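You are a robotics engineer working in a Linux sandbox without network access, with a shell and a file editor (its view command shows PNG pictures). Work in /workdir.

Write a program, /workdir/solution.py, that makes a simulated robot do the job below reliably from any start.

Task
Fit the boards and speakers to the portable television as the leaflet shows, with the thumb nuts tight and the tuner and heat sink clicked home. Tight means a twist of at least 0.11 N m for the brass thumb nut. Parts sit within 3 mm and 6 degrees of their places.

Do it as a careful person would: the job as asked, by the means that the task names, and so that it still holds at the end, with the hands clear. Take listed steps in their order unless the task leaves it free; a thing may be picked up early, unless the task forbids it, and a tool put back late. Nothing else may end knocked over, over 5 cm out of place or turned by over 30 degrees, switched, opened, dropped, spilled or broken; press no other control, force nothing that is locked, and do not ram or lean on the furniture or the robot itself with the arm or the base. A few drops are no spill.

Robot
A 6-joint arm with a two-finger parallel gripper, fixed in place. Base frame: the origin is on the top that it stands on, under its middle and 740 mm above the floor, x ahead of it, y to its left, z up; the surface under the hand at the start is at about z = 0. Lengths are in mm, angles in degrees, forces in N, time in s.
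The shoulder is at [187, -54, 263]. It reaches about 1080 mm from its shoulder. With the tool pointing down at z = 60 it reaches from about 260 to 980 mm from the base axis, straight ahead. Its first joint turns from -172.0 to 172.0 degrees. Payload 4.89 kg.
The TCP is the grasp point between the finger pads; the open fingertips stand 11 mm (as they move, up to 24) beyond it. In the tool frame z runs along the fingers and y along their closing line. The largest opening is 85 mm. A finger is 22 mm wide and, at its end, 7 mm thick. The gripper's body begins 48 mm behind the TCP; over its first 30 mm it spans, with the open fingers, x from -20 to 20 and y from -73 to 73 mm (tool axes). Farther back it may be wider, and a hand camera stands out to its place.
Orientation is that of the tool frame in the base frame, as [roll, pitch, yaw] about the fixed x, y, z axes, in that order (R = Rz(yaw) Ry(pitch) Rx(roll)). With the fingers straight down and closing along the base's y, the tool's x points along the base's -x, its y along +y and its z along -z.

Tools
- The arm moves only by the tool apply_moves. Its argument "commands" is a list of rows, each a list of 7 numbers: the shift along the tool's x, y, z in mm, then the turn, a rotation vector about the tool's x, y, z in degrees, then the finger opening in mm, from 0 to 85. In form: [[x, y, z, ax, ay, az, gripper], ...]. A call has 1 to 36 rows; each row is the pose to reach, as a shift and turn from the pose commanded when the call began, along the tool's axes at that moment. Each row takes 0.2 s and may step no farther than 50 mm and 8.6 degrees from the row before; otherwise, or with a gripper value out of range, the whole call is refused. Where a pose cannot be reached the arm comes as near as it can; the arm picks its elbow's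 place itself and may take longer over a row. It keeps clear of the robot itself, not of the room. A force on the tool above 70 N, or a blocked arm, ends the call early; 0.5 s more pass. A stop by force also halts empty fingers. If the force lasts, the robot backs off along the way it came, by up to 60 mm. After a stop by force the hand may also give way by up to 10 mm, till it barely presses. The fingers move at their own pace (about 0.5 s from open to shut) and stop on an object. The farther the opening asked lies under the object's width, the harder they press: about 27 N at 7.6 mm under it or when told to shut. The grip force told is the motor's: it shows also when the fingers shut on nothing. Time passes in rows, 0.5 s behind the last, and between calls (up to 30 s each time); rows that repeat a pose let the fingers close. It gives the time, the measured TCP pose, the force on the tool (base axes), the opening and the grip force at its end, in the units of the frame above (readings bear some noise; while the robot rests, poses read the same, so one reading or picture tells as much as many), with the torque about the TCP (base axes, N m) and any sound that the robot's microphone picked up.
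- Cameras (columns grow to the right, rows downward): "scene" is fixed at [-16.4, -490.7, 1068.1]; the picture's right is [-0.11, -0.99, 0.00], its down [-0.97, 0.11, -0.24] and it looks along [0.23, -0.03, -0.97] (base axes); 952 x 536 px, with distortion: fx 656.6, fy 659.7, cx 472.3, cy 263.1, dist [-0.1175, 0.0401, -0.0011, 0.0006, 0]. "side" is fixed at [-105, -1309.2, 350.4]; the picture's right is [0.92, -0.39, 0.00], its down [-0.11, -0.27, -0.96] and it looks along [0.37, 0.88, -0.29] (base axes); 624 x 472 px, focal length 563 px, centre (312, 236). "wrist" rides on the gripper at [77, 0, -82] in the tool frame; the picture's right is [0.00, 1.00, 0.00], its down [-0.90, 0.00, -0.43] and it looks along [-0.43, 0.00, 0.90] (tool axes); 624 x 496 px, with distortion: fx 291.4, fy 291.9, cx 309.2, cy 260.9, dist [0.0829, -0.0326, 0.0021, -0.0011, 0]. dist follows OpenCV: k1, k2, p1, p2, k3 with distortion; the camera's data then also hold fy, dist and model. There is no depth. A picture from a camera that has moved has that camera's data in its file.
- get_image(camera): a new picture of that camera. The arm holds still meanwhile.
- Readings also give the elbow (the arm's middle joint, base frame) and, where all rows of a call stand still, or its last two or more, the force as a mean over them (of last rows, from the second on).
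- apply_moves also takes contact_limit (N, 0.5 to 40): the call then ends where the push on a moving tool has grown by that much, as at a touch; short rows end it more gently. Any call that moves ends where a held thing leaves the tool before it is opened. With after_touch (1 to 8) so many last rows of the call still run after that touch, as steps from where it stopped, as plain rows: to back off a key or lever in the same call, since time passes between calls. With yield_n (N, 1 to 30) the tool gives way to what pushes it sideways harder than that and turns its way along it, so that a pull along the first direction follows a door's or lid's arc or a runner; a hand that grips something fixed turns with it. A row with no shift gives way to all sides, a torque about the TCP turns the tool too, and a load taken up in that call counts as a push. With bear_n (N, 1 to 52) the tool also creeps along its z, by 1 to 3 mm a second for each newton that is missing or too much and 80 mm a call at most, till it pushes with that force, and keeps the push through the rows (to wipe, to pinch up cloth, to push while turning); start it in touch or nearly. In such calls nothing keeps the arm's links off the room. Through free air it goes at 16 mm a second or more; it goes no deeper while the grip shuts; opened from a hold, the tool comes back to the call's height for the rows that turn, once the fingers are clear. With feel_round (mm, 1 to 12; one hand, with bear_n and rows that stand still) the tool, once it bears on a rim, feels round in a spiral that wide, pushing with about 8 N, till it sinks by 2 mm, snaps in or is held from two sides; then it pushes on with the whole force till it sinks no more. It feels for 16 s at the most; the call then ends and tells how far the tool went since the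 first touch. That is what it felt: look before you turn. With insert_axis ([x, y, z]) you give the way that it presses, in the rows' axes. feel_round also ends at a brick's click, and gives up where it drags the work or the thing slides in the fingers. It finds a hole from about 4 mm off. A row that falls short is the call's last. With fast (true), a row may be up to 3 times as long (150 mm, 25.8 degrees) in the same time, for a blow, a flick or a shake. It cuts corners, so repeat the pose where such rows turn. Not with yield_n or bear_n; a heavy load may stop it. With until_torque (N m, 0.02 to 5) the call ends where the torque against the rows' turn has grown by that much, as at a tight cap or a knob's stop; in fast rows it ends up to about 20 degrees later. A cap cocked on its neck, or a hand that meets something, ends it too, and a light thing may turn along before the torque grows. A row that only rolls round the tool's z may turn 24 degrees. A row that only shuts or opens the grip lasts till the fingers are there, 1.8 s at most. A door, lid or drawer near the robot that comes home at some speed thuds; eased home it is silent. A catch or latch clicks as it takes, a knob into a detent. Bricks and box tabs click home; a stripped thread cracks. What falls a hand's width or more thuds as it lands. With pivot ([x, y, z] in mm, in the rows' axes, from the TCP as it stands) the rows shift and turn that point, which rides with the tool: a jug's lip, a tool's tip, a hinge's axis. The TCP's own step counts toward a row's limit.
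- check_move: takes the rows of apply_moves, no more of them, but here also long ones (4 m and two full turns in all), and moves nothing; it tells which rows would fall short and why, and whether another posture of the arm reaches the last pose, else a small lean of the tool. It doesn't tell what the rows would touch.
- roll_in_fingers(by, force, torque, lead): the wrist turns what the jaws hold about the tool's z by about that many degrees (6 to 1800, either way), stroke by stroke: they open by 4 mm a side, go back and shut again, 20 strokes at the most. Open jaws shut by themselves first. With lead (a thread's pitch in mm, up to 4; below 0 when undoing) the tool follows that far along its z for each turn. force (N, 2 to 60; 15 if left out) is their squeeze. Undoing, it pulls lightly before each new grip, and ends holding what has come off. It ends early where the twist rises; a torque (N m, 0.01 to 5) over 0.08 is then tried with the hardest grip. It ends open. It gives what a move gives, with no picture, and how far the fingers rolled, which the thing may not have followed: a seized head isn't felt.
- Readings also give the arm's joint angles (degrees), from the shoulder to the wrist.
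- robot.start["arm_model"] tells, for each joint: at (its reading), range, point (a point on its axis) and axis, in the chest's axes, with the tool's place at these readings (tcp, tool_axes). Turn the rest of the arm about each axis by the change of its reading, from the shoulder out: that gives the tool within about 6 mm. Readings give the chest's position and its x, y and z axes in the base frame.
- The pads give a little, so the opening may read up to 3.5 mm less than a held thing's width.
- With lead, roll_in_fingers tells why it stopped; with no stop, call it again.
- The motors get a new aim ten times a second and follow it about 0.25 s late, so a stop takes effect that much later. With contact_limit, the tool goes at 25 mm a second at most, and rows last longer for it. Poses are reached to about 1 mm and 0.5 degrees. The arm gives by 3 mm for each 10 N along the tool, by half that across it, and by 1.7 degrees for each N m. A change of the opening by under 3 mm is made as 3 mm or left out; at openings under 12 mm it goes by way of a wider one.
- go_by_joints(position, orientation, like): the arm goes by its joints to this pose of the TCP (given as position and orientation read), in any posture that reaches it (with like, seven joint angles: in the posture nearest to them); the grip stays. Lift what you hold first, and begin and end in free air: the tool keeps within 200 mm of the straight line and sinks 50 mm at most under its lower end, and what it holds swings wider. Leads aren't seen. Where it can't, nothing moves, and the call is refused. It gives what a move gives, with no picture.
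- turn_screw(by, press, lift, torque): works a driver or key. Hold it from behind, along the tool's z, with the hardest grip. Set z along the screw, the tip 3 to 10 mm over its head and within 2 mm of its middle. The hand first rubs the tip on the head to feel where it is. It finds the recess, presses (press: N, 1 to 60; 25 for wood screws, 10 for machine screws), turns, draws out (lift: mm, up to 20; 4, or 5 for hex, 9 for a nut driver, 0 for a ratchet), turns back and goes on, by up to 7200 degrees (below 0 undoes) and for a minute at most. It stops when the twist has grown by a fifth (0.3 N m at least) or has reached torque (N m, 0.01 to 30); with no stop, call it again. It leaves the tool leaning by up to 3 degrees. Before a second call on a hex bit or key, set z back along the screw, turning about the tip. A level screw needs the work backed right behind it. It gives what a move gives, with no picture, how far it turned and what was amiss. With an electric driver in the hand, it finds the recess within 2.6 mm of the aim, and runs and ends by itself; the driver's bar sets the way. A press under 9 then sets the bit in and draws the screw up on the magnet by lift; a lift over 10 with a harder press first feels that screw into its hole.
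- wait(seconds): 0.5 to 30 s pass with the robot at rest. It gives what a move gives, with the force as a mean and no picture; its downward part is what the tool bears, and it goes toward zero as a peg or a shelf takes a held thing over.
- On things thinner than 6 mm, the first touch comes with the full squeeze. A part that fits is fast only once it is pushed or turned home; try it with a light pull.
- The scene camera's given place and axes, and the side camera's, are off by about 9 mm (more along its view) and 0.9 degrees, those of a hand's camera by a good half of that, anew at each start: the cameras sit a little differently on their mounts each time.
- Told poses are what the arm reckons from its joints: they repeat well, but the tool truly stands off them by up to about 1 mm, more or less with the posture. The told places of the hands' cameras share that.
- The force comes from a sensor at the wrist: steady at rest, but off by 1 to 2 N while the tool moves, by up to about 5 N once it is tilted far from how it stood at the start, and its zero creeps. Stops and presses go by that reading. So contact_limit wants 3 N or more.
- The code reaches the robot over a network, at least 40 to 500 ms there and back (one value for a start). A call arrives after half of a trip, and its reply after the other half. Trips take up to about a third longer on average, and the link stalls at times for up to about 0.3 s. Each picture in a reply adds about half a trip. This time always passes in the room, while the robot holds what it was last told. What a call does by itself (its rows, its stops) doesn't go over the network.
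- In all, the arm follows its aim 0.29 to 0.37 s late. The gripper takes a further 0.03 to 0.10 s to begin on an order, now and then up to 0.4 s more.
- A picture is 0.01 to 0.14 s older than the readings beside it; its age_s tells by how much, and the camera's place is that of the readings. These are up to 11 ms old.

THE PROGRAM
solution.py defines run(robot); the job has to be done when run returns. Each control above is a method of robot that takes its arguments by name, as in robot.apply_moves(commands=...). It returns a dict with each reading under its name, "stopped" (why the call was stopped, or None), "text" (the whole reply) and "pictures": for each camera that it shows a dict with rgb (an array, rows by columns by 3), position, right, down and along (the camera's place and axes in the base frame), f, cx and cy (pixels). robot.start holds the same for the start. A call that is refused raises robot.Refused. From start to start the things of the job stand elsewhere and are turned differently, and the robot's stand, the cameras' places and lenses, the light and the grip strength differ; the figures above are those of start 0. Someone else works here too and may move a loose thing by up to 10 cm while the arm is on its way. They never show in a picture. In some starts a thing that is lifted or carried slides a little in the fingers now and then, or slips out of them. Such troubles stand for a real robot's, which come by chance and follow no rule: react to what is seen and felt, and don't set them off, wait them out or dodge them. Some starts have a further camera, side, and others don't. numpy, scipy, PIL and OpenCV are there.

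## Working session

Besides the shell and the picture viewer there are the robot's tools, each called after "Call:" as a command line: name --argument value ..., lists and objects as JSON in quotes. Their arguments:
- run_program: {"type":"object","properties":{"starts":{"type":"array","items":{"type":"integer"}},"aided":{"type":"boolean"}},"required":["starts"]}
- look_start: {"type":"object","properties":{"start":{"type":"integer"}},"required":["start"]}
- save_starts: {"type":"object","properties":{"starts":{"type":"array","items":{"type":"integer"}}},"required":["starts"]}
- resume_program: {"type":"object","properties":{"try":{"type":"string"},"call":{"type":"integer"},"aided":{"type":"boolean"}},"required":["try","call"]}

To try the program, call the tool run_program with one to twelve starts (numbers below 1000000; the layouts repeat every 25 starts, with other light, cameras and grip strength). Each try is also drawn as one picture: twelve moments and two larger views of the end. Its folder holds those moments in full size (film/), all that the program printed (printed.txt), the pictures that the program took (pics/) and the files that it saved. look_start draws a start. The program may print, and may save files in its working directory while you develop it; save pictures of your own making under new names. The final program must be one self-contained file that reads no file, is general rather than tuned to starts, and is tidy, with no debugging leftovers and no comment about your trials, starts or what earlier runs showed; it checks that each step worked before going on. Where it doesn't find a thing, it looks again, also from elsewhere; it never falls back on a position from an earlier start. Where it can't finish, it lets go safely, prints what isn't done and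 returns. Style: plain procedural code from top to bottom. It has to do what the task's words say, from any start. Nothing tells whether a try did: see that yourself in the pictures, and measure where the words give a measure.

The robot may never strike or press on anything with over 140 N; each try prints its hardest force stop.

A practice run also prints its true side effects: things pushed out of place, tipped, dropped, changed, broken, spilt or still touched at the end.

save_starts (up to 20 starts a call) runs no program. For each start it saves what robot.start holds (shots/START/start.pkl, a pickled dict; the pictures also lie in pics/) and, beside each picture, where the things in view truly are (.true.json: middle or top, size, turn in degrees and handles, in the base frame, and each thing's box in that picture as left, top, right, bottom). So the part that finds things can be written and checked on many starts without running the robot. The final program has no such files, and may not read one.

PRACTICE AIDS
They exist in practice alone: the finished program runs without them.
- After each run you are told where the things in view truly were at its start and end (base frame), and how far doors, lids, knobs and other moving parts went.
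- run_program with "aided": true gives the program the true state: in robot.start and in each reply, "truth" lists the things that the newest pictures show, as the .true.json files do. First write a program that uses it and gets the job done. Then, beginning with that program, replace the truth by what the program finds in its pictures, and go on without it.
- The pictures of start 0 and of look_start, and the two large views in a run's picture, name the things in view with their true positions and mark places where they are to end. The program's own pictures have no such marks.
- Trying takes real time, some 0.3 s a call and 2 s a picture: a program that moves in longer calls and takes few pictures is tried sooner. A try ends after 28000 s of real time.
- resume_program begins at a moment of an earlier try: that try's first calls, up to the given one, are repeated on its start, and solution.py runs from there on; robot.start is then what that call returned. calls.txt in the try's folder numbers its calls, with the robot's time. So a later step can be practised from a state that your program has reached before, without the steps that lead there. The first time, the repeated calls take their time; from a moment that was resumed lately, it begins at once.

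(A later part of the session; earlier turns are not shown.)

```bash
cd /workdir && wc -l src/*.py && cat src/a_base.py src/b_models.py
```

```text
   61 src/a_base.py
  109 src/b_models.py
  221 src/c_fit.py
  120 src/d_arm.py
  256 src/e_move.py
   95 src/f_find.py
  101 src/g_kinds.py
  150 src/h_see.py
   63 src/i_plan.py
  302 src/j_handle.py
   11 src/k_job.py
 1489 total
"""Fit the boards and speakers to the portable television.

Every thing is found by fitting the edges of a small solid model to the hand camera's pictures.
The same models keep the arm clear of the bench. Poses are 4 x 4 matrices; units are mm, degrees and N.
"""
from functools import cache, partial
from itertools import chain, islice, product
from types import SimpleNamespace as Bag

import cv2
import numpy as np
from numpy.linalg import inv, norm
from scipy.spatial.transform import Rotation

UP = np.array([0.0, 0.0, 1.0])
BOTH = (0, 180)
state = Bag()


# ---------------------------------------------------------------- poses

def shift(x=0.0, y=0.0, z=0.0):
    pose = np.eye(4)
    pose[:3, 3] = x, y, z
    return pose


def turn(x=0.0, y=0.0, z=0.0):
    pose = np.eye(4)
    pose[:3, :3] = cv2.Rodrigues(np.radians([float(x), float(y), float(z)]))[0]
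    return pose


def to_pose(row):
    return shift(*row[:3]) @ turn(*row[3:6])


def to_row(pose):
    return np.r_[pose[:3, 3], Rotation.from_matrix(pose[:3, :3]).as_rotvec(degrees=True)]


def carry(pose, points):
    return np.asarray(points, float) @ pose[:3, :3].T + pose[:3, 3]


def heading(pose):
    return np.degrees(np.arctan2(pose[1, 0], pose[0, 0]))


def tilt(pose):
    return np.degrees(np.arccos(np.clip(pose[2, 2], -1, 1)))


def apart(a, b):
    return norm(a[:2, 3] - b[:2, 3])


def blend(a, b, share):
    return a @ to_pose(share * to_row(inv(a) @ b))


# ---------------------------------------------------------------- models

def oblong(length, width, x=0.0, y=0.0):
    return np.array([[-1, -1], [1, -1], [1, 1], [-1, 1]]) * [length / 2, width / 2] + [x, y]


def oval(length, width, x=0.0, y=0.0):
    angles = np.radians(np.arange(0, 360, 15))
    return np.c_[np.cos(angles), np.sin(angles)] * [length / 2, width / 2] + [x, y]


def disc(diameter, x=0.0, y=0.0):
    return oval(diameter, diameter, x, y)


def solid(outline, low, high, top=1.0, sides=0.4, crease=True):
    """An upright prism. top and sides weigh its edges in a fit; without crease only its silhouette counts."""
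    return Bag(outline=outline, low=low, high=high, top=top, sides=sides, crease=crease, sign=0, face=UP)


def block(outline, low, high):
    """A prism that only hides things and stands in the way."""
    return solid(outline, low, high, 0, 0)


def mark(outline, height, sign=0, weight=1.0, face=UP):
    """A flat outline that is brighter (1) or darker (-1) inside, or either (0)."""
    return Bag(outline=outline, low=height, high=height, top=weight, sides=0, crease=True, sign=sign * face[2], face=face)


def make_model(pieces, spacing=3.0):
    """Edge samples, half-spaces and boxes (middle, half sizes, corner radius) of solids and marks."""
    samples, hulls, boxes = [], [], []

    def add_edge(a, b, face, other, crease, sign, weight):
        count = max(1, round(norm(b - a) / spacing))
        for share in (np.arange(count) + 0.5) / count if weight else ():
            samples.append(np.r_[a + share * (b - a), (b - a) / norm(b - a), face, other, crease, sign, weight])

    for piece in pieces:
        corners = np.c_[piece.outline, np.zeros(len(piece.outline))]
        along = np.roll(corners, -1, 0) - corners
        outward = np.cross(along, UP) / norm(along, axis=1)[:, None]
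        low, high, flat = piece.low * UP, piece.high * UP, piece.low == piece.high
        for k, (a, b) in enumerate(zip(corners, corners + along)):
            add_edge(a + high, b + high, piece.face, piece.face if flat else outward[k], piece.crease, piece.sign, piece.top)
            add_edge(a + low, b + low, -UP, outward[k], piece.crease, 0, piece.sides / 2)
            add_edge(a + low, a + high, outward[k - 1], outward[k], False, 0, piece.sides)
        if not flat:
            hulls.append((np.r_[outward, [UP, -UP]], np.r_[(outward * corners).sum(1), piece.high, -piece.low]))
            half = (np.ptp(corners, axis=0) + high - low) / 2
            boxes.append(np.r_[corners.mean(0) + (low + high) / 2, half, half[0] * (len(corners) > 4)])
    table = np.array(samples).reshape(-1, 15)
    return Bag(points=table[:, :3], along=table[:, 3:6], face=table[:, 6:9], other=table[:, 9:12],
               crease=table[:, 12] > 0, sign=table[:, 13], weight=table[:, 14], hulls=hulls, boxes=np.array(boxes))


def ring_model(*pieces):
    return make_model([*pieces, mark(disc(5.6), pieces[0].high - 0.3, -1, 0.5), mark(disc(5.6), 0.3, -1, 0.5, -UP)])


def board_model(pieces):
    holes = [mark(disc(size, x), THICK, sign, 0.6) for x in (-88, 88) for size, sign in ((12.3, 0), (5.6, -1))]
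    return make_model([solid(oblong(200, 56), 0, THICK, 1, 0)] + holes + pieces, 4)


# The television's frame lies on the table under its middle: x along it, y toward the leaflet.
PLATE, STUD_TOP, PEG_TOP, THICK = 34.0, 58.0, 54.0, 1.6
STUDS = [(-138, 70), (38, 70), (-38, -2), (138, -2)]
PEGS = [(-140, -78), (-40, -78), (40, -78), (140, -78)]

TV = make_model(
    [block(oblong(370, 258), 0, 12), block(oblong(348, 232), 12, 31), solid(oblong(340, 224), 32, PLATE, 0.2, 0.4, False),
     mark(oblong(60, 28, -125, -4), PLATE, 1, 0.5)]
    + [block(oblong(16, 62, x), 12, 36) for x in (-178, 178)]
    + [mark(disc(6, x, y), PLATE + 0.2, -1, 0.7) for x in (-160, 0, 160) for y in (-102, 102)]
    + [mark(oblong(3, 28, 74.8 + 8 * k, 88), PLATE + 0.1, -1, 0.3) for k in range(11)]
    + [solid(disc(5, *at), PLATE, STUD_TOP - 1, 0, 0.7) for at in STUDS]
    + [solid(disc(5, *at), PLATE, PEG_TOP - 3, 0, 0.7) for at in PEGS])
TV_SPACE = make_model([block(oblong(352, 236), 0, 75)])
BENCH = make_model([
    block(oblong(172, 132, -302.5, -36), 0, 4), block(oblong(172, 8, -302.5, -94), 4, 16), block(oblong(172, 8, -302.5, 22), 4, 16),
    block(oblong(420, 160, 575, 252), 0, 8), block(oblong(290, 90, 592, 97), 0, 90), block(oblong(400, 280, 935, 190), 0, 360),
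    block(oblong(4000, 200, 0, 475), 0, 2000), block(oblong(900, 900, -1030, 0), 0, 150)]
    + [block(oblong(400, width, tip + 200, y), 0, 13) for tip, y, width in
       ((480, 15, 24), (507, -25, 16), (477, -66, 16), (510, -105, 16), (470, -145, 16))])
CARD = make_model([block(oblong(420, 303, 0, 151.5), -20, -0.5), mark(oblong(420, 303, 0, 151.5), 0, 1)], 10)
LEAN = turn(x=61)
CARD_FOOT = make_model([block(oblong(424, 165, 0, 90), 0, 5)])
STAND = make_model([block(disc(250), 0, 60), block(oblong(290, 354, 16, -54), 58, 102), block(disc(54, -78, -178), 100, 1100)])
TABLE = make_model([block(oblong(5000, 5000), -100, 0)])

SPACER, BUSH = ring_model(solid(disc(13), 0, 12)), ring_model(solid(disc(15), 0, 10))
NUT = ring_model(solid(disc(19.8), 4.5, 14), solid(disc(12), 0, 4.5, 0))
BROWN = board_model([solid(oblong(30, 22), THICK, 24.2), solid(disc(16, -41, 8), THICK, 21.6),
                     solid(oblong(18, 8, -42, -18), THICK, 13.6), solid(oblong(20, 7, 40, -20), THICK, 9.4)])
GREEN = board_model([solid(oblong(17.5, 13, 0, 21.7), THICK, 14.3), solid(oblong(16, 6, 60, -20), THICK, 6.4),
                     mark(oblong(40.8, 28.8, -30, -8), 6.1, 1), mark(oblong(35, 35, 31, -6), 6.1, 1),
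                     mark(oblong(18, 18, 31, -6), 3, -1, 0.5)])
TUNER_CASE = make_model([block(oblong(35.7, 23.7), 0, 16)])
TUNER = make_model([solid(oblong(35.7, 23.7), 0, 16), mark(oblong(26, 12), 16.3, 1, 0.5), block(oblong(8, 10, -8, -17), 4, 12)])
FINS = [mark(oblong(0.1, 26, x), 18, 0, 0.15) for x in np.linspace(-10.2, 10.2, 6)]
SINK_TOP = make_model(FINS, 2)
SINK = make_model([solid(oblong(30, 30), 0, 3.5, 0.5, 2), block(oblong(22, 30), 3.5, 17.8)] + FINS
                  + [solid(oblong(1.4, 30, x), 3.5, 18, 0.7, 0.5, False) for x in (-14.3, 14.3)], 2)
SPEAKER = make_model([solid(oblong(74, 34), 0, 23, 0.5), solid(oblong(118, 18), 10, 12.4, 1, 0), mark(oval(61.8, 27.8), 24.4, 0, 0.7)]
                     + [mark(disc(6.8, x), 12.4, 0, 0.5) for x in (-50, 50)])
```

```bash
cd /workdir && cat src/c_fit.py src/d_arm.py
```

```text
# ---------------------------------------------------------------- pictures and edge fitting

def edge_directions(log):
    """The doubled angle of the edge at each pixel, as a vector that is about 1 long on a clear edge."""
    dx, dy = cv2.Sobel(log, -1, 1, 0, scale=1 / 8), cv2.Sobel(log, -1, 0, 1, scale=1 / 8)
    ones = np.ones((1, 3), np.float32)
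    xx, yy, xy = (cv2.transform(square, ones) for square in (dx * dx, dy * dy, dx * dy))
    return np.dstack([xx - yy, 2 * xy]) / (xx + yy + 0.06 ** 2)[..., None]


def make_view(picture, eye, screens=()):
    """A picture with its lens, the camera's pose and the things that ride in front of the camera."""
    rgb = cv2.GaussianBlur(picture["rgb"].astype(np.float32), (0, 0), 0.6)
    log = np.log(rgb + 10)
    return Bag(rgb=rgb, log=log, grain=edge_directions(log), eye=eye, screens=list(screens),
               focus=np.array([picture["f"], picture.get("fy", picture["f"])]),
               centre=np.array([picture["cx"], picture["cy"]]), lens=picture.get("dist", np.zeros(5)))


def project(view, points):
    q = (points - view.eye[:3, 3]) @ view.eye[:3, :3]
    depth = np.maximum(q[..., 2], 1e-3)
    x, y = q[..., 0] / depth, q[..., 1] / depth
    k1, k2, p1, p2 = view.lens[:4]
    r = np.minimum(x * x + y * y, 2.2)
    s = 1 + r * (k1 + r * k2) + 2 * (p1 * y + p2 * x)
    return np.stack([x * s + p2 * r, y * s + p1 * r], -1) * view.focus + view.centre


def sample(image, pixels):
    return cv2.remap(image, np.clip(pixels, -9, 9999).astype(np.float32), None, cv2.INTER_LINEAR)


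def hidden(points, eye, model, pose):
    """Which points the model's solids hide from the eye."""
    local = inv(pose)
    points = carry(local, points)
    rays = carry(local, eye) - points
    result = np.zeros(len(points), bool)
    for normals, offsets in model.hulls:
        rate = rays @ normals.T + 1e-9
        reach = (offsets - 0.1 - points @ normals.T) / rate
        result |= np.where(rate < 0, reach, 0).max(1) < np.where(rate > 0, reach, 1).min(1)
    return result


def shown(view, points, others=()):
    """Which points lie in the picture with neither the hand nor the other things in front of them."""
    pixels = project(view, points)
    keep = np.all((pixels > 3) & (pixels < np.subtract(view.rgb.shape[1::-1], 4)), 1)
    for model, pose in [*view.screens, *others]:
        keep[keep] = ~hidden(points[keep], view.eye[:3, 3], model, pose)
    return keep


def edges_seen(model, pose, view, others=()):
    """The model's edge samples that the view shows: their numbers, pixels and inward normals."""
    sight = carry(inv(pose), view.eye[:3, 3]) - model.points
    face, other = (sight * model.face).sum(1) > 0, (sight * model.other).sum(1) > 0
    seen = np.flatnonzero((face != other) | (face & model.crease))
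    points = carry(pose, model.points[seen])
    pixels = project(view, points)
    along = project(view, carry(pose, model.points[seen] + 0.1 * model.along[seen])) - pixels
    keep = shown(view, points, [(model, pose), *others])
    normals = along[:, ::-1] * [1, -1] / (norm(along, axis=1)[:, None] + 1e-9)
    return seen[keep], pixels[keep], normals[keep]


def find_edges(view, pixels, normals, signs, reach):
    """How far along each normal the best edge lies in the picture, and how clear it is (0 to 1)."""
    steps = np.arange(-reach - 1, reach + 1.1, 0.5)
    profile = sample(view.rgb, pixels[:, None] + normals[:, None] * steps[:, None])
    slope = (profile[:, 2:] - profile[:, :-2]) / (profile.mean((1, 2), keepdims=True) + 10)
    strength = norm(slope, axis=2) * (signs[:, None] * slope.sum(2) >= 0)
    before, here, after = strength[:, :-2], strength[:, 1:-1], strength[:, 2:]
    clear = here ** 2 / (here ** 2 + 0.06 ** 2) * (here > before) * (here >= after)
    best = (clear * here ** 0.3 * np.exp(-0.7 * (steps[2:-2] / reach) ** 2)).argmax(1)
    before, here, after, clear = (a[np.arange(len(best)), best] for a in (before, here, after, clear))
    return steps[2:-2][best] + 0.25 * np.clip((after - before) / (2 * here - before - after + 1e-6), -1, 1), clear


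def adjust(model, views, arrange, slack, reaches, others=()):
    """Edge fit over free numbers. arrange(numbers) gives the model's pose and each view's camera pose.

    slack is how far each number is likely to lie from zero. Returns the numbers and the share of edges that agree.
    """
    slack = np.array(slack, float)
    numbers, support = np.zeros(len(slack)), 0.0

    def arranged(values):
        pose, eyes = arrange(values)
        return pose, [Bag(**{**vars(view), "eye": eye}) for view, eye in zip(views, eyes)]

    for reach in reaches:
        pose, current = arranged(numbers)
        nudged = [arranged(numbers + 0.01 * unit) for unit in np.eye(len(slack))]
        rows = []
        for k, view in enumerate(current):
            seen, pixels, normals = edges_seen(model, pose, view, others)
            if len(seen):
                offsets, clear = find_edges(view, pixels, normals, model.sign[seen], reach)
                rates = [((project(v[k], carry(p, model.points[seen])) - pixels) * normals).sum(1) / 0.01 for p, v in nudged]
                rows.append(np.c_[offsets, clear, model.weight[seen], np.transpose(rates) * slack])
        if sum(map(len, rows)) < 8:
            return numbers, 0.0
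        table = np.concatenate(rows)
        (offsets, clear, weights), rates = table[:, :3].T, table[:, 3:]
        step = np.zeros(len(slack))
        for width in np.geomspace(reach, reach / 4, 4):
            trust = weights * clear / (1 + ((offsets - rates @ step) / width) ** 2) ** 2
            step = np.linalg.solve((rates.T * trust) @ rates + np.eye(len(slack)),
                                   (rates.T * trust) @ offsets - numbers / np.maximum(slack, 1e-9))
        numbers = numbers + step * slack
        support = np.average(clear * np.exp(-(offsets - rates @ step) ** 4), weights=weights)
    return numbers, support


def fit(model, pose, views, slack, reaches=(4, 3, 2, 1.5), others=(), frame=None):
    """Refine a pose; slack holds its likely error along and about its own axes, or those of the frame."""
    frame = pose if frame is None else frame
    eyes, within = [view.eye for view in views], inv(frame) @ pose
    numbers, support = adjust(model, views, lambda n: (frame @ to_pose(n) @ within, eyes), slack, reaches, others)
    return frame @ to_pose(numbers) @ within, support


def best_of(fits):
    return max(fits, key=lambda result: result[1], default=(None, 0.0))


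def scan(model, poses, views, span, step):
    """Slide each pose over a level grid. Returns (score, pose) for each, the best match of edge directions first."""
    line = np.arange(-span, span + step / 2, step)
    grid = np.array([(x, y, 0) for x in line for y in line])
    grains = [cv2.GaussianBlur(view.grain, (0, 0), max(0.6 * step * view.focus[0] / norm(poses[0][:3, 3] - view.eye[:3, 3]), 0.3))
              for view in views]
    results = []
    for pose in poses:
        scores, total = np.zeros(len(grid)), 0.15 * model.weight.sum() * len(views)
        for view, grain in zip(views, grains):
            seen, _, normals = edges_seen(model, pose, view)
            if len(seen):
                wanted = np.c_[normals[:, 0] ** 2 - normals[:, 1] ** 2, 2 * normals.prod(1)] * model.weight[seen, None]
                found = sample(grain, project(view, carry(pose, model.points[seen]) + grid[:, None]))
                scores, total = scores + (found * wanted).sum((1, 2)), total + model.weight[seen].sum()
        results.append((scores.max() / total, shift(*grid[scores.argmax()]) @ pose))
    return sorted(results, key=lambda result: -result[0])


def match(model, pose, views):
    """How well the pictures' edges run as the model's do at this pose: about 0 by chance, 0.5 at best."""
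    return scan(model, [pose], views, 0, 0.5)[0][0]


# ---------------------------------------------------------------- spotting things by outline and colour

def likeness(colours, ranges):
    """How well colours (redness, blueness, brightness) lie within ranges, from 0 to 1."""
    low, high = np.transpose(ranges).astype(np.float32)
    return np.clip(np.minimum(colours - low, high - colours).min(-1) / 0.12 + 0.5, 0, 1)


def make_map(view, height, span, pitch, others):
    """The picture laid flat on a level plane round the place that the camera looks at, with colours and edge directions."""
    ahead = view.eye[:3, :3] @ [0, -0.2, 1]
    middle = view.eye[:3, 3] + ahead * (height - view.eye[2, 3]) / min(ahead[2], -0.6)
    ticks = np.arange(-span, span, pitch, dtype=np.float32)
    points = np.dstack([*np.meshgrid(ticks + middle[0], ticks + middle[1]), np.full((len(ticks),) * 2, height)])
    log = sample(view.log, project(view, points))
    coarse = points[2::4, 2::4]
    visible = shown(view, coarse.reshape(-1, 3), others).reshape(coarse.shape[:2])
    level = log.mean(2)
    usual = np.median(level[2::4, 2::4][visible]) if visible.any() else 0
    colours = np.dstack([log[..., 0] - log[..., 1] - state.white[0], log[..., 2] - log[..., 1] - state.white[1], level - usual])
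    return Bag(view=view, points=points, pitch=pitch, colours=colours.astype(np.float32), grain=edge_directions(log),
               visible=cv2.resize(visible.astype(np.float32), level.shape))


def make_look(outlines, height, pitch, yaws, colour, patches=None):
    """How a thing's top looks: its outlines, and its colour within the first of them or within the patches."""
    return Bag(outlines=outlines, height=height, pitch=pitch, yaws=yaws, colour=colour, patches=patches or outlines[:1])


def spot(look, flat, most):
    """The likeliest poses of a thing on a map: where its top's outline and its colour both match."""
    shrink = max(1, round(look.pitch / flat.pitch))
    pitch = shrink * flat.pitch
    colour, grain, points = (cv2.resize(image, None, fx=1 / shrink, fy=1 / shrink, interpolation=cv2.INTER_AREA) for image in
                             (likeness(flat.colours, look.colour) * flat.visible, flat.grain, flat.points))
    grain = cv2.split(cv2.GaussianBlur(grain, (0, 0), 0.7))
    model = make_model([mark(outline, 0) for outline in look.outlines], pitch)
    size = int(norm(model.points, axis=1).max() / pitch) + 3
    best, best_yaw = np.zeros_like(colour), np.zeros_like(colour)
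    for yaw in look.yaws:
        spin = turn(z=yaw)
        face, edges = np.zeros((2 * size + 1,) * 2, np.float32), np.zeros((2, 2 * size + 1, 2 * size + 1), np.float32)
        for outline in look.patches:
            cv2.fillPoly(face, [np.round(16 * (outline @ spin[:2, :2].T / pitch + size)).astype(np.int32)], 1.0, shift=4)
        x, y = np.round(carry(spin, model.points)[:, :2] / pitch + size).astype(int).T
        a, b = carry(spin, model.along)[:, :2].T
        for kernel, wanted in zip(edges, (b * b - a * a, -2 * a * b)):
            np.add.at(kernel, (y, x), wanted / len(wanted))
        score = sum(map(correlate, grain, edges)) * np.maximum(correlate(colour, face / face.sum()), 0)
        best_yaw[score > best] = yaw
        best = np.maximum(best, score)
    found = []
    while len(found) < most and best.max() > 0.08:
        y, x = np.unravel_index(best.argmax(), best.shape)
        found.append(Bag(score=best[y, x], point=points[y, x], yaw=best_yaw[y, x]))
        cv2.circle(best, (int(x), int(y)), int(0.7 * size), 0, -1)
    return found


def correlate(image, kernel):
    return cv2.filter2D(image, -1, kernel, borderType=cv2.BORDER_CONSTANT)


def along_sight(eye, point, height):
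    """Where the line of sight through a point meets another height."""
    return eye + (point - eye) * (height - eye[2]) / (point[2] - eye[2])


# ---------------------------------------------------------------- the arm and what it must keep clear of

SHOULDER = np.array([60.0, 0.0, 263.0])
UPPER, FORE, OFFSET, LINK, HAND = 425.0, 392.0, 133.5, 100.0, 242.0
LIMITS = np.array([[-167, -92, 9, -64, -150, -172], [167, 109, 156, 270, 150, 172]])
DOWN = np.diag([-1.0, 1.0, -1.0, 1.0])


def cross(a, b):
    return np.array([a[1] * b[2] - a[2] * b[1], a[2] * b[0] - a[0] * b[2], a[0] * b[1] - a[1] * b[0]])


def joints_for(tool, side):
    """Joint angles for a tool pose with the wrist bent to this side (1 or -1), or None."""
    z = tool[:3, 2]
    wrist = tool[:3, 3] - HAND * z - SHOULDER
    if norm(wrist[:2]) < OFFSET + 20:
        return None
    pan = np.arctan2(wrist[1], wrist[0]) - np.arcsin(OFFSET / norm(wrist[:2]))
    ahead, left = np.array([np.cos(pan), np.sin(pan), 0]), np.array([-np.sin(pan), np.cos(pan), 0])
    if abs(z @ left) > 0.85:
        return None
    pitch = np.arctan2(-side * z @ ahead, -side * z[2])
    link = np.sin(pitch) * UP - np.cos(pitch) * ahead
    u, v = (wrist + LINK * link) @ ahead, (wrist + LINK * link)[2]
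    bend = (u * u + v * v - UPPER ** 2 - FORE ** 2) / (2 * UPPER * FORE)
    if abs(bend) > 1:
        return None
    elbow = np.arccos(bend)
    lift = np.arctan2(u, v) - np.arctan2(FORE * np.sin(elbow), UPPER + FORE * bend)
    roll = np.arctan2(cross(link, tool[:3, 0]) @ z, link @ tool[:3, 0])
    joints = np.degrees([pan, lift, elbow, lift + elbow - pitch, side * np.arccos(z @ left), roll])
    joints[[0, 3]] = (joints[[0, 3]] + [180, 76]) % 360 - [180, 76]
    return joints if np.all((LIMITS[0] < joints) & (joints < LIMITS[1])) else None


def rod(a, b, radius, count):
    share = np.linspace(0, 1, count)[:, None]
    return np.c_[a + share * (b - a), np.full(count, radius)]


def arm_shape(joints):
    """The tool's pose and balls (x, y, z, radius) along the upper arm, the forearm and the wrist."""
    pan, lift, elbow, wrist_pitch, bend, roll = np.radians(joints)
    ahead, left = np.array([np.cos(pan), np.sin(pan), 0]), np.array([-np.sin(pan), np.cos(pan), 0])
    knee = SHOULDER + UPPER * (np.sin(lift) * ahead + np.cos(lift) * UP)
    end = knee + FORE * (np.sin(lift + elbow) * ahead + np.cos(lift + elbow) * UP)
    pitch = lift + elbow - wrist_pitch
    link = np.sin(pitch) * UP - np.cos(pitch) * ahead
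    wrist = end + OFFSET * left - LINK * link
    z = np.cos(bend) * left - np.sin(bend) * (np.sin(pitch) * ahead + np.cos(pitch) * UP)
    x = np.cos(roll) * link + np.sin(roll) * cross(z, link)
    tool = np.eye(4)
    tool[:3] = np.c_[x, cross(z, x), z, wrist + HAND * z]
    upper = np.r_[rod(SHOULDER - 150 * UP, SHOULDER + 20 * UP, 60, 6), rod(SHOULDER + 38 * left, SHOULDER + 158 * left, 60, 4),
                  rod(SHOULDER + 138 * left, knee + 138 * left, 50, 12)]
    fore = rod(knee + 7 * left, end + 7 * left, 40, 12)
    fore[:3, 3] = 66, 60, 54
    joint = np.r_[rod(end - 13 * left, end + 127 * left, 40, 4), rod(wrist + 110 * link, wrist, 40, 4),
                  rod(wrist - 20 * z, wrist + 60 * z, 40, 3)]
    return tool, upper, fore, joint


def finger_length(opening):
    """How far the fingertips stand beyond the TCP."""
    return np.sqrt(57.1 ** 2 - (opening / 2 - 4.9) ** 2) - 32.3


def hand_shape(opening):
    """Balls that fill the fingers, the gripper's body and the camera, in the tool's frame."""
    tip, y = finger_length(opening), opening / 2
    finger = [(x, y + out, tip - 1.75, 1.75) for x in np.linspace(-9.25, 9.25, 5) for out in (1.75, 5.25)]
    finger += [(x, y + r, tip - back, r) for back, r in ((7, 3.5), (14, 3.5), (23, 6), (34, 7)) for x in (r - 11, 0, 11 - r)]
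    finger += [(x, *rest) for x in (-7, 7) for rest in ((y + 11, tip - 50, 12), (y + 20, tip - 52, 12), (y / 2 + 12, -62, 12))]
    finger += [(0, y / 2 + 40, -62, 13), (0, 57, -80, 15)]
    body = [(0, 0, -105, 42), (0, 0, -145, 40), (82, 0, -100, 26), (55, 0, -122, 22), (-48, 0, -105, 22)]
    return np.r_[finger, np.multiply(finger, [1, -1, 1, 1]), body]


def hand_model(opening):
    """The parts of the hand that hide things from its camera."""
    tip, y = finger_length(opening), opening / 2
    fingers = [block(oblong(length, far - near, 0, side * (near + far) / 2), -100, end) for side in (-1, 1)
               for length, near, far, end in ((23, y, y + 9, tip + 0.5), (23, y, y + 14, tip - 18), (40, y, y + 36, tip - 36),
                                              (40, 8, y + 9, tip - 52))]
    return make_model(fingers + [block(oblong(80, 90), -160, -62)])


def place_balls(pose, balls):
    return np.c_[carry(pose, balls[:, :3]), balls[:, 3]]


def pack_boxes(things):
    """The boxes of (model, pose) pairs as arrays in the base frame."""
    return Bag(middle=np.concatenate([carry(pose, model.boxes[:, :3]) for model, pose in things]),
               axes=np.array([pose[:3, :3] for model, pose in things for _ in model.boxes]),
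               size=np.concatenate([model.boxes[:, 3:] for model, _ in things]))


def gap_to_boxes(balls, boxes, steep=1.0):
    """The least gap between balls and boxes; a gap above a box counts steep times."""
    local = np.abs((balls[None, :, :3] - boxes.middle[:, None]) @ boxes.axes)
    half, corner = boxes.size[:, None, :3], boxes.size[:, None, 3]
    beside = norm(np.maximum(local[..., :2] - half[..., :2] + corner[..., None], 0), axis=2) - corner - balls[:, 3]
    above = steep * (local[..., 2] - half[..., 2] - balls[:, 3])
    return (np.hypot(np.maximum(beside, 0), np.maximum(above, 0)) + np.minimum(np.maximum(beside, above), 0)).min()


def gap_between(a, b):
    return (norm(a[:, None, :3] - b[:, :3], axis=2) - a[:, None, 3] - b[:, 3]).min()


def clearance(joints, hand, boxes, steep=1.0):
    """The gap between arm and room, or below zero where the arm comes too near itself."""
    tool, upper, fore, wrist = arm_shape(joints)
    hand = place_balls(tool, hand)
    own = min(gap_between(hand, np.r_[upper, fore]), gap_between(wrist, upper)) - 28
    return own if own < 0 else min(gap_to_boxes(hand, boxes, steep), gap_to_boxes(np.r_[fore, wrist + [0, 0, 0, 12]], boxes))
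```

```bash
cd /workdir && cat src/e_move.py src/f_find.py
```

```text
# ---------------------------------------------------------------- moving

CRUISE = 80.0


def note(reply):
    """Keep a reply's readings."""
    state.reply = reply
    state.tool = shift(*reply["position"])
    state.tool[:3, :3] = Rotation.from_euler("xyz", reply["orientation"], degrees=True).as_matrix()
    state.joints = np.delete(reply["joint angles"], 2)
    state.side = 1 if state.joints[4] > 0 else -1
    state.sounds.append(reply.get("heard"))


def rows_for(poses):
    origin = inv(state.aim)
    return [[*map(float, to_row(origin @ pose)), float(state.grip)] for pose in poses]


def stride(a, b, step=46.0):
    """How many rows the way from a to b needs."""
    row = to_row(inv(a) @ b)
    return max(norm(row[:3]) / step, norm(row[3:]) / 8)


def line(a, b, step=46.0):
    count = max(1, int(np.ceil(stride(a, b, step))))
    return [blend(a, b, k / count) for k in range(1, count + 1)]


def follow(poses, **options):
    """Move through the poses, a row each. Returns whether the last was reached."""
    poses = list(poses)
    while poses:
        count = 1
        while count < min(len(poses), 36) and norm(to_row(inv(state.aim) @ poses[count])[3:]) < 170:
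            count += 1
        note(state.robot.apply_moves(commands=rows_for(poses[:count]), **options))
        end, poses = poses[count - 1], poses[count:]
        if state.reply["stopped"] or stride(end, state.tool, 8) > 1:
            state.aim = state.tool
            return False
        loaded = options or norm(state.reply["contact_force"]) > 4
        state.aim = end if loaded else blend(end, state.tool, 0.4)
    return True


def go_straight(goal, step=46.0):
    return follow(line(state.aim, goal, step) + [goal])


def set_fingers(opening):
    state.grip = opening
    note(state.robot.apply_moves(commands=rows_for([state.aim])))
    return state.reply["opening"]


def things(without=None):
    """Model and pose of all that stands on the bench, the table first."""
    return state.fixtures + [(part.kind.model, part.pose) for part in state.parts if part is not without]


def obstacles(without=None):
    return pack_boxes(things(without))


def load_shape(model, grip):
    """Small balls round a held thing's foot and top, in the tool's frame."""
    points = [box[:3] + (box[3:6] - 1) * corner for box in model.boxes
              for corner in product(np.linspace(-1, 1, 2 + int(box[3] / 12)), (-1, 1), (-1, 1))]
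    return place_balls(inv(grip), np.c_[points, np.ones(len(points))])


def path_gap(poses, side, hand, boxes):
    """The least clearance along a path, or -1 where the arm cannot follow it."""
    least, last = np.inf, None
    for pose in poses:
        joints = joints_for(pose, side)
        if joints is None or last is not None and np.abs(joints - last).max() > 40:
            return -1.0
        least, last = min(least, clearance(joints, hand, boxes, 3)), joints
        if least < 0:
            break
    return least


def lowest(tool, hand):
    balls = place_balls(tool, hand)
    return (balls[:, 2] - balls[:, 3]).min()


def ways_up(pose, side, hand, boxes):
    """Paths from a pose to cruising height and above, sliding out from under an overhang where needed."""
    rise = max(CRUISE - lowest(pose, hand), 0)
    slides = [(far * np.cos(a), far * np.sin(a)) for far in (50, 90) for a in np.radians(range(0, 360, 45))]
    for margin, slide in [(1, (0, 0)), *product((6, 2), slides)]:
        corners = [pose, shift(0, 0, 20) @ pose, shift(*slide, 20) @ pose] if any(slide) else [pose]
        corners.append(shift(*slide, max(rise, 20 * any(slide))) @ pose)
        checked = [p for a, b in zip(corners, corners[1:]) for p in line(a, b, 12)]
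        if path_gap(checked[1:] or checked, side, hand, boxes) > margin:
            break
    else:
        return []
    ways = [corners]
    for extra in (50, 110, 180, 260):
        top = shift(0, 0, extra) @ corners[-1]
        if path_gap(line(ways[-1][-1], top), side, hand, boxes) < 8:
            break
        ways.append(corners[:-1] + [top])
    return ways


def swing(a, b, hand, boxes, margin):
    """Tool poses along a straight line in joint space, or None where it comes too low or too near something."""
    count = int(max(stride(arm_shape(a)[0], arm_shape(b)[0]), np.abs(b - a).max() / 10)) + 1
    while True:
        steps = np.linspace(a, b, count + 1)
        tools = [arm_shape(joints)[0] for joints in steps]
        longest = max(map(stride, tools, tools[1:]))
        if longest <= 1:
            break
        count = int(count * longest) + 1
    for joints, tool in zip(steps[:0:-1], tools[:0:-1]):
        if lowest(tool, hand) < CRUISE - 5 or clearance(joints, hand, boxes) < margin:
            return None
    return tools[1:]


def detour(a, b, side, hand, boxes, margin):
    """Tool poses from posture a to posture b by way of others, found by growing a random tree from each end."""
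    dice, trees = np.random.default_rng(0), ([[a]], [[b]])
    for k in range(600):
        near, far = trees[k % 2], trees[1 - k % 2]
        path = near[dice.integers(len(near))]
        new = path[-1] + dice.normal(size=6) * [12, 15, 15, 15, 10, 30] * dice.choice([0.3, 1, 2])
        other = min(far, key=lambda way: norm(way[-1] - new))
        sound = joints_for(arm_shape(new)[0], side)
        if sound is not None and norm(sound - new) < 1 and swing(path[-1], new, hand, boxes, margin):
            near.append(path + [new])
            if swing(new, other[-1], hand, boxes, margin):
                stops, poses = (near[-1] + other[::-1])[::-1 if k % 2 else 1], []
                while len(stops) > 1:
                    legs = ((n, swing(stops[0], stops[n], hand, boxes, margin)) for n in range(len(stops) - 1, 0, -1))
                    n, leg = next((n, leg) for n, leg in legs if leg)
                    stops, poses = stops[n:], poses + leg + leg[-1:]
                return poses
    return None


def find_route(start, goal, side, hand, boxes):
    """Rows from start to goal: up, across and down."""
    ups, downs = ways_up(start, side, hand, boxes), ways_up(goal, side, hand, boxes)
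    pairs = sorted(product(range(len(ups)), range(len(downs))), key=sum)
    for k, (up, down) in enumerate((ups[i], downs[j]) for i, j in pairs + pairs[-1:]):
        a, b = joints_for(up[-1], side), joints_for(down[-1], side)
        margin = np.clip(0.8 * min(clearance(end, hand, boxes) for end in (a, b)), 1, 20)
        across = swing(a, b, hand, boxes, margin) if k < len(pairs) else detour(a, b, side, hand, boxes, margin)
        if across:
            legs = [[p for a, b in zip(way, way[1:]) if stride(a, b) > 0.01 for p in line(a, b) + [b]] for way in (up, down[::-1])]
            return legs[0] + across + across[-1:] + legs[1]
    return None


def in_reach(poses):
    """The robot's own verdict on a path."""
    rows = np.array(rows_for(poses[::-1][::len(poses) // 36 + 1][::-1]))
    for before, row in zip(rows, rows[1:]):
        if norm(row[3:6] - before[3:6]) > 180:
            row[3:6] *= 1 - 360 / norm(row[3:6])
    text = state.robot.check_move(commands=rows.tolist())["text"]
    if "fall short" in text: log("SHORT", text[:400], rows[-1])
    return "fall short" not in text


def change_side(hand, boxes):
    """Flip the wrist to its other posture, over the most open place."""
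    spots = [turn(z=pan) @ shift(400, 0, 240) @ DOWN for pan in range(-130, 131, 10)]
    spots = [shift(*SHOULDER[:2]) @ spot for spot in spots]
    room = [min(gap_to_boxes(np.array([[*spot[:2, 3], 480, 290]]), boxes), 60) - 0.1 * apart(spot, state.tool) for spot in spots]
    for k in np.argsort(room)[::-1][:4]:
        here = spots[k] @ turn(z=np.clip(state.joints[5], -120, 120) - joints_for(spots[k], state.side)[5])
        route = find_route(state.aim, here, state.side, hand, boxes)
        if route and in_reach(route) and follow(route):
            there = here @ turn(z=180)
            angles = Rotation.from_matrix(there[:3, :3]).as_euler("xyz", degrees=True)
            like = np.insert(joints_for(there, -state.side), 2, 0)
            try:
                note(state.robot.go_by_joints(position=there[:3, 3].tolist(), orientation=angles.tolist(), like=like.tolist()))
            except state.robot.Refused:
                continue
            state.aim = state.tool
            return


def travel(goal, side, opening=None):
    """Bring the tool to a pose by a clear way. Returns whether it got there."""
    hand = np.r_[hand_shape(state.reply["opening"]), hand_shape(state.grip if opening is None else opening)]
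    if state.held:
        hand = np.r_[hand, load_shape(state.held.kind.model, state.held.pose)]
    boxes = obstacles()
    if not ways_up(state.aim, state.side, hand, boxes):
        follow(line(state.aim, shift(0, 0, 30) @ state.aim, 5), contact_limit=8)
    if side != state.side:
        change_side(hand, boxes)
    route = side == state.side and find_route(state.aim, goal, side, hand, boxes)
    if not route or not in_reach(route):
        return False
    if state.held:
        route = [pose for a, b in zip([state.aim] + route, route) for pose in line(a, b, 20)]
    state.grip = state.grip if opening is None else opening
    return follow(route)


def effort(joints, origin):
    """About how many seconds lie between two postures."""
    return np.abs(joints - origin).max() / 40 + 15 * (joints[4] * origin[4] < 0)


def snap():
    """A picture from the hand's camera, placed by the tool's reading and the camera's mount."""
    picture = state.robot.get_image(camera="wrist")["pictures"]["wrist"]
    told = camera_pose(picture)
    told[:3, 3] = carry(state.tool, state.lens_place)
    view = make_view(picture, told @ state.mount, [(hand_model(state.reply["opening"]), state.tool)])
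    view.told, view.tool, view.side, view.grip = told, state.tool, state.side, state.grip
    return view


def camera_pose(picture):
    pose = shift(*picture["position"])
    pose[:3, :3] = Rotation.from_matrix(np.transpose([picture["right"], picture["down"], picture["along"]])).as_matrix()
    return pose


def look_at(point, distance, near=None, slant=9):
    """A picture of a point from about straight above it, or from as steep a side as the arm allows."""
    near = state.joints if near is None else near
    aim = np.append(state.lens_place + carry(turn(y=-slant), distance * UP), 1)
    hand, boxes = hand_shape(state.grip), obstacles()
    sight = pack_boxes(state.fixtures[1:])
    first = heading(arm_shape(near)[0] @ DOWN)
    options = []
    for lean, yaw, side in product((0, 15, -15, 30, -30, 45), range(0, 360, 30), (1, -1)):
        axes = turn(z=first + yaw) @ turn(y=-lean) @ DOWN
        tool = shift(*(point - (axes @ aim)[:3])) @ axes
        joints = joints_for(tool, side)
        if joints is not None:
            options.append((effort(joints, near) + abs(lean) / 5, len(options), tool, joints, side))
    for _, _, tool, joints, side in sorted(options):
        ray = rod(carry(tool, state.lens_place), point + 45 * UP, 8, 12)
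        if clearance(joints, hand, boxes) > 20 and gap_to_boxes(ray, sight) > 0 and travel(tool, side):
            return snap()
    return None


# ---------------------------------------------------------------- the television and the hand camera's mount

TV_LOOK = make_look([oblong(340, 224)], PLATE, 5, range(0, 180, 2), [(0.35, 1.4), (-1.2, 0.1), (-2, 2)],
                    [oblong(6, 50, x) for x in (-178, 178)])


def find_tv():
    """Look round from high up till a picture shows the television. Returns whether it was found."""
    outward = state.tool[:2, 3] - SHOULDER[:2]
    inward = shift(*SHOULDER) @ turn(z=max(-95 - state.joints[0], 0)) @ shift(*-SHOULDER)
    go_straight(inward @ shift(*outward * min(560 / norm(outward) - 1, 0), max(430 - state.tool[2, 3], 0)) @ state.aim)
    first = np.degrees(np.arctan2(outward[1], outward[0]))
    for lean, pan in product((10, 30), sorted(range(-80, 101, 30), key=lambda pan: abs(pan - 0.6 * first))):
        if not travel(shift(*SHOULDER[:2]) @ turn(z=pan) @ shift(380, 0, 440) @ turn(y=-lean) @ DOWN, 1, 85):
            continue
        view, fits = snap(), []
        for found, flip in product(spot(TV_LOOK, make_map(view, PLATE, 600, 2.5, state.fixtures), 2), BOTH):
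            guesses = [shift(*along_sight(view.eye[:3, 3], found.point, PLATE + z) - PLATE * UP) @ turn(z=found.yaw + flip + angle)
                       for z in (-10, 0, 10) for angle in (-2, 0, 2)]
            fits.append(fit(TV, scan(TV, guesses, [view], 20, 2.5)[0][1], [view], [5, 5, 8, 0.5, 0.5, 2], others=state.fixtures))
        pose, support = best_of(fits)
        log("tv", pan, [round(s, 2) for p, s in fits])
        if support > 0.65:
            place_room(shift(*pose[:2, 3]) @ turn(z=heading(pose)))
            return True
    return False


def place_room(tv, leaflet=None):
    """Put the bench's fixtures round the television. Till the leaflet is measured, it gets a wide berth."""
    cards = [tv @ shift(x, 150) @ LEAN for x in (-70, 70)] if leaflet is None else [leaflet]
    state.tv = tv
    state.fixtures = state.fixtures[:2] + [(TV, tv), (BENCH, tv), (CARD, tv @ shift(575, 170, 59) @ LEAN)]
    state.fixtures += [(CARD, card) for card in cards] + [(CARD_FOOT, card @ inv(LEAN)) for card in cards]


def fit_leaflet(view):
    guesses = [state.tv @ shift(x, 166) @ turn(z=yaw) @ LEAN for x in range(-125, 126, 50) for yaw in range(-9, 10, 3)]
    return best_of(fit(CARD, pose, [view], [5, 3, 2, 0.7, 1, 1], (6, 4, 3, 2)) for _, pose in scan(CARD, guesses, [view], 24, 4)[:8])


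def find_leaflet():
    """Measure where the leaflet stands, so that the hand may work close to it."""
    for x in (0, 150, -150):
        view = look_at(carry(state.tv, (x, 90, 0)), 450)
        leaflet, support = fit_leaflet(view) if view else (None, 0)
        log("leaflet", support)
        if support > 0.85:
            place_room(state.tv, leaflet)
            return


def calibrate():
    """Spin the camera over the television to find the television's pose and the camera's mount."""
    views, found = [], []
    over = shift(*state.tv[:2, 3], 175) @ DOWN
    over = over @ turn(z=-joints_for(over @ turn(z=1), 1)[5])
    for roll in np.array([135, 45, -45, -135]) * (1 if state.joints[5] > 0 else -1):
        if travel(over @ turn(z=roll), 1, 85):
            view = snap()
            guesses = [shift(0, 0, z) @ state.tv @ turn(z=a) for z in (-7, 0, 7) for a in (-2, 0, 2)]
            pose, support = fit(TV, scan(TV, guesses, [view], 27, 3)[0][1], [view], [3, 3, 5, 0.4, 0.4, 1], (6, 4, 3, 2, 1.5))
            log("cal", rp(pose), support)
            if support > 0.4:
                views.append(view)
                found.append(pose)
    if len(views) < 3:
        return False
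    rows = np.concatenate([np.c_[np.eye(3)[:, :2], -view.told[:3, :3]] for view in views])
    x, y, *offset = np.linalg.lstsq(rows, np.concatenate([pose[:3, 3] for pose in found]), rcond=None)[0]
    tv = shift(x, y) @ turn(z=heading(found[0]))

    def arrange(n):
        return tv @ shift(*n[:2]) @ turn(z=n[2]), [view.told @ shift(*offset) @ to_pose(n[3:]) for view in views]

    numbers, support = adjust(TV, views, arrange, [3, 3, 1, 4, 4, 4, 1, 1, 1], (5, 4, 3, 2, 1.5, 1.5))
    state.mount = shift(*offset) @ to_pose(numbers[3:])
    place_room(arrange(numbers)[0])
    plate = carry(state.tv, [(x, y, PLATE) for x in range(-90, 70, 10) for y in range(-90, 91, 10)])
    colours = np.concatenate([sample(view.log, project(view, plate[shown(view, plate)])[None])[0] for view in views])
    state.white = np.median(colours[:, [0, 2]] - colours[:, [1]], axis=0)
    log("calibrated", rp(state.tv), to_row(state.mount), support, state.white)
    return support > 0.5


def begin(robot):
    state.sounds = []
    note(robot.start)
    state.robot, state.aim, state.grip, state.held = robot, state.tool, 85, None
    state.mount, state.white = np.eye(4), np.zeros(2)
    state.parts, state.lookouts, state.duds, state.fumbled = [], [], [], set()
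    state.fixtures = [(TABLE, np.eye(4)), (STAND, np.eye(4))]
    state.lens_place = carry(inv(state.tool), robot.start["pictures"]["wrist"]["position"])
```

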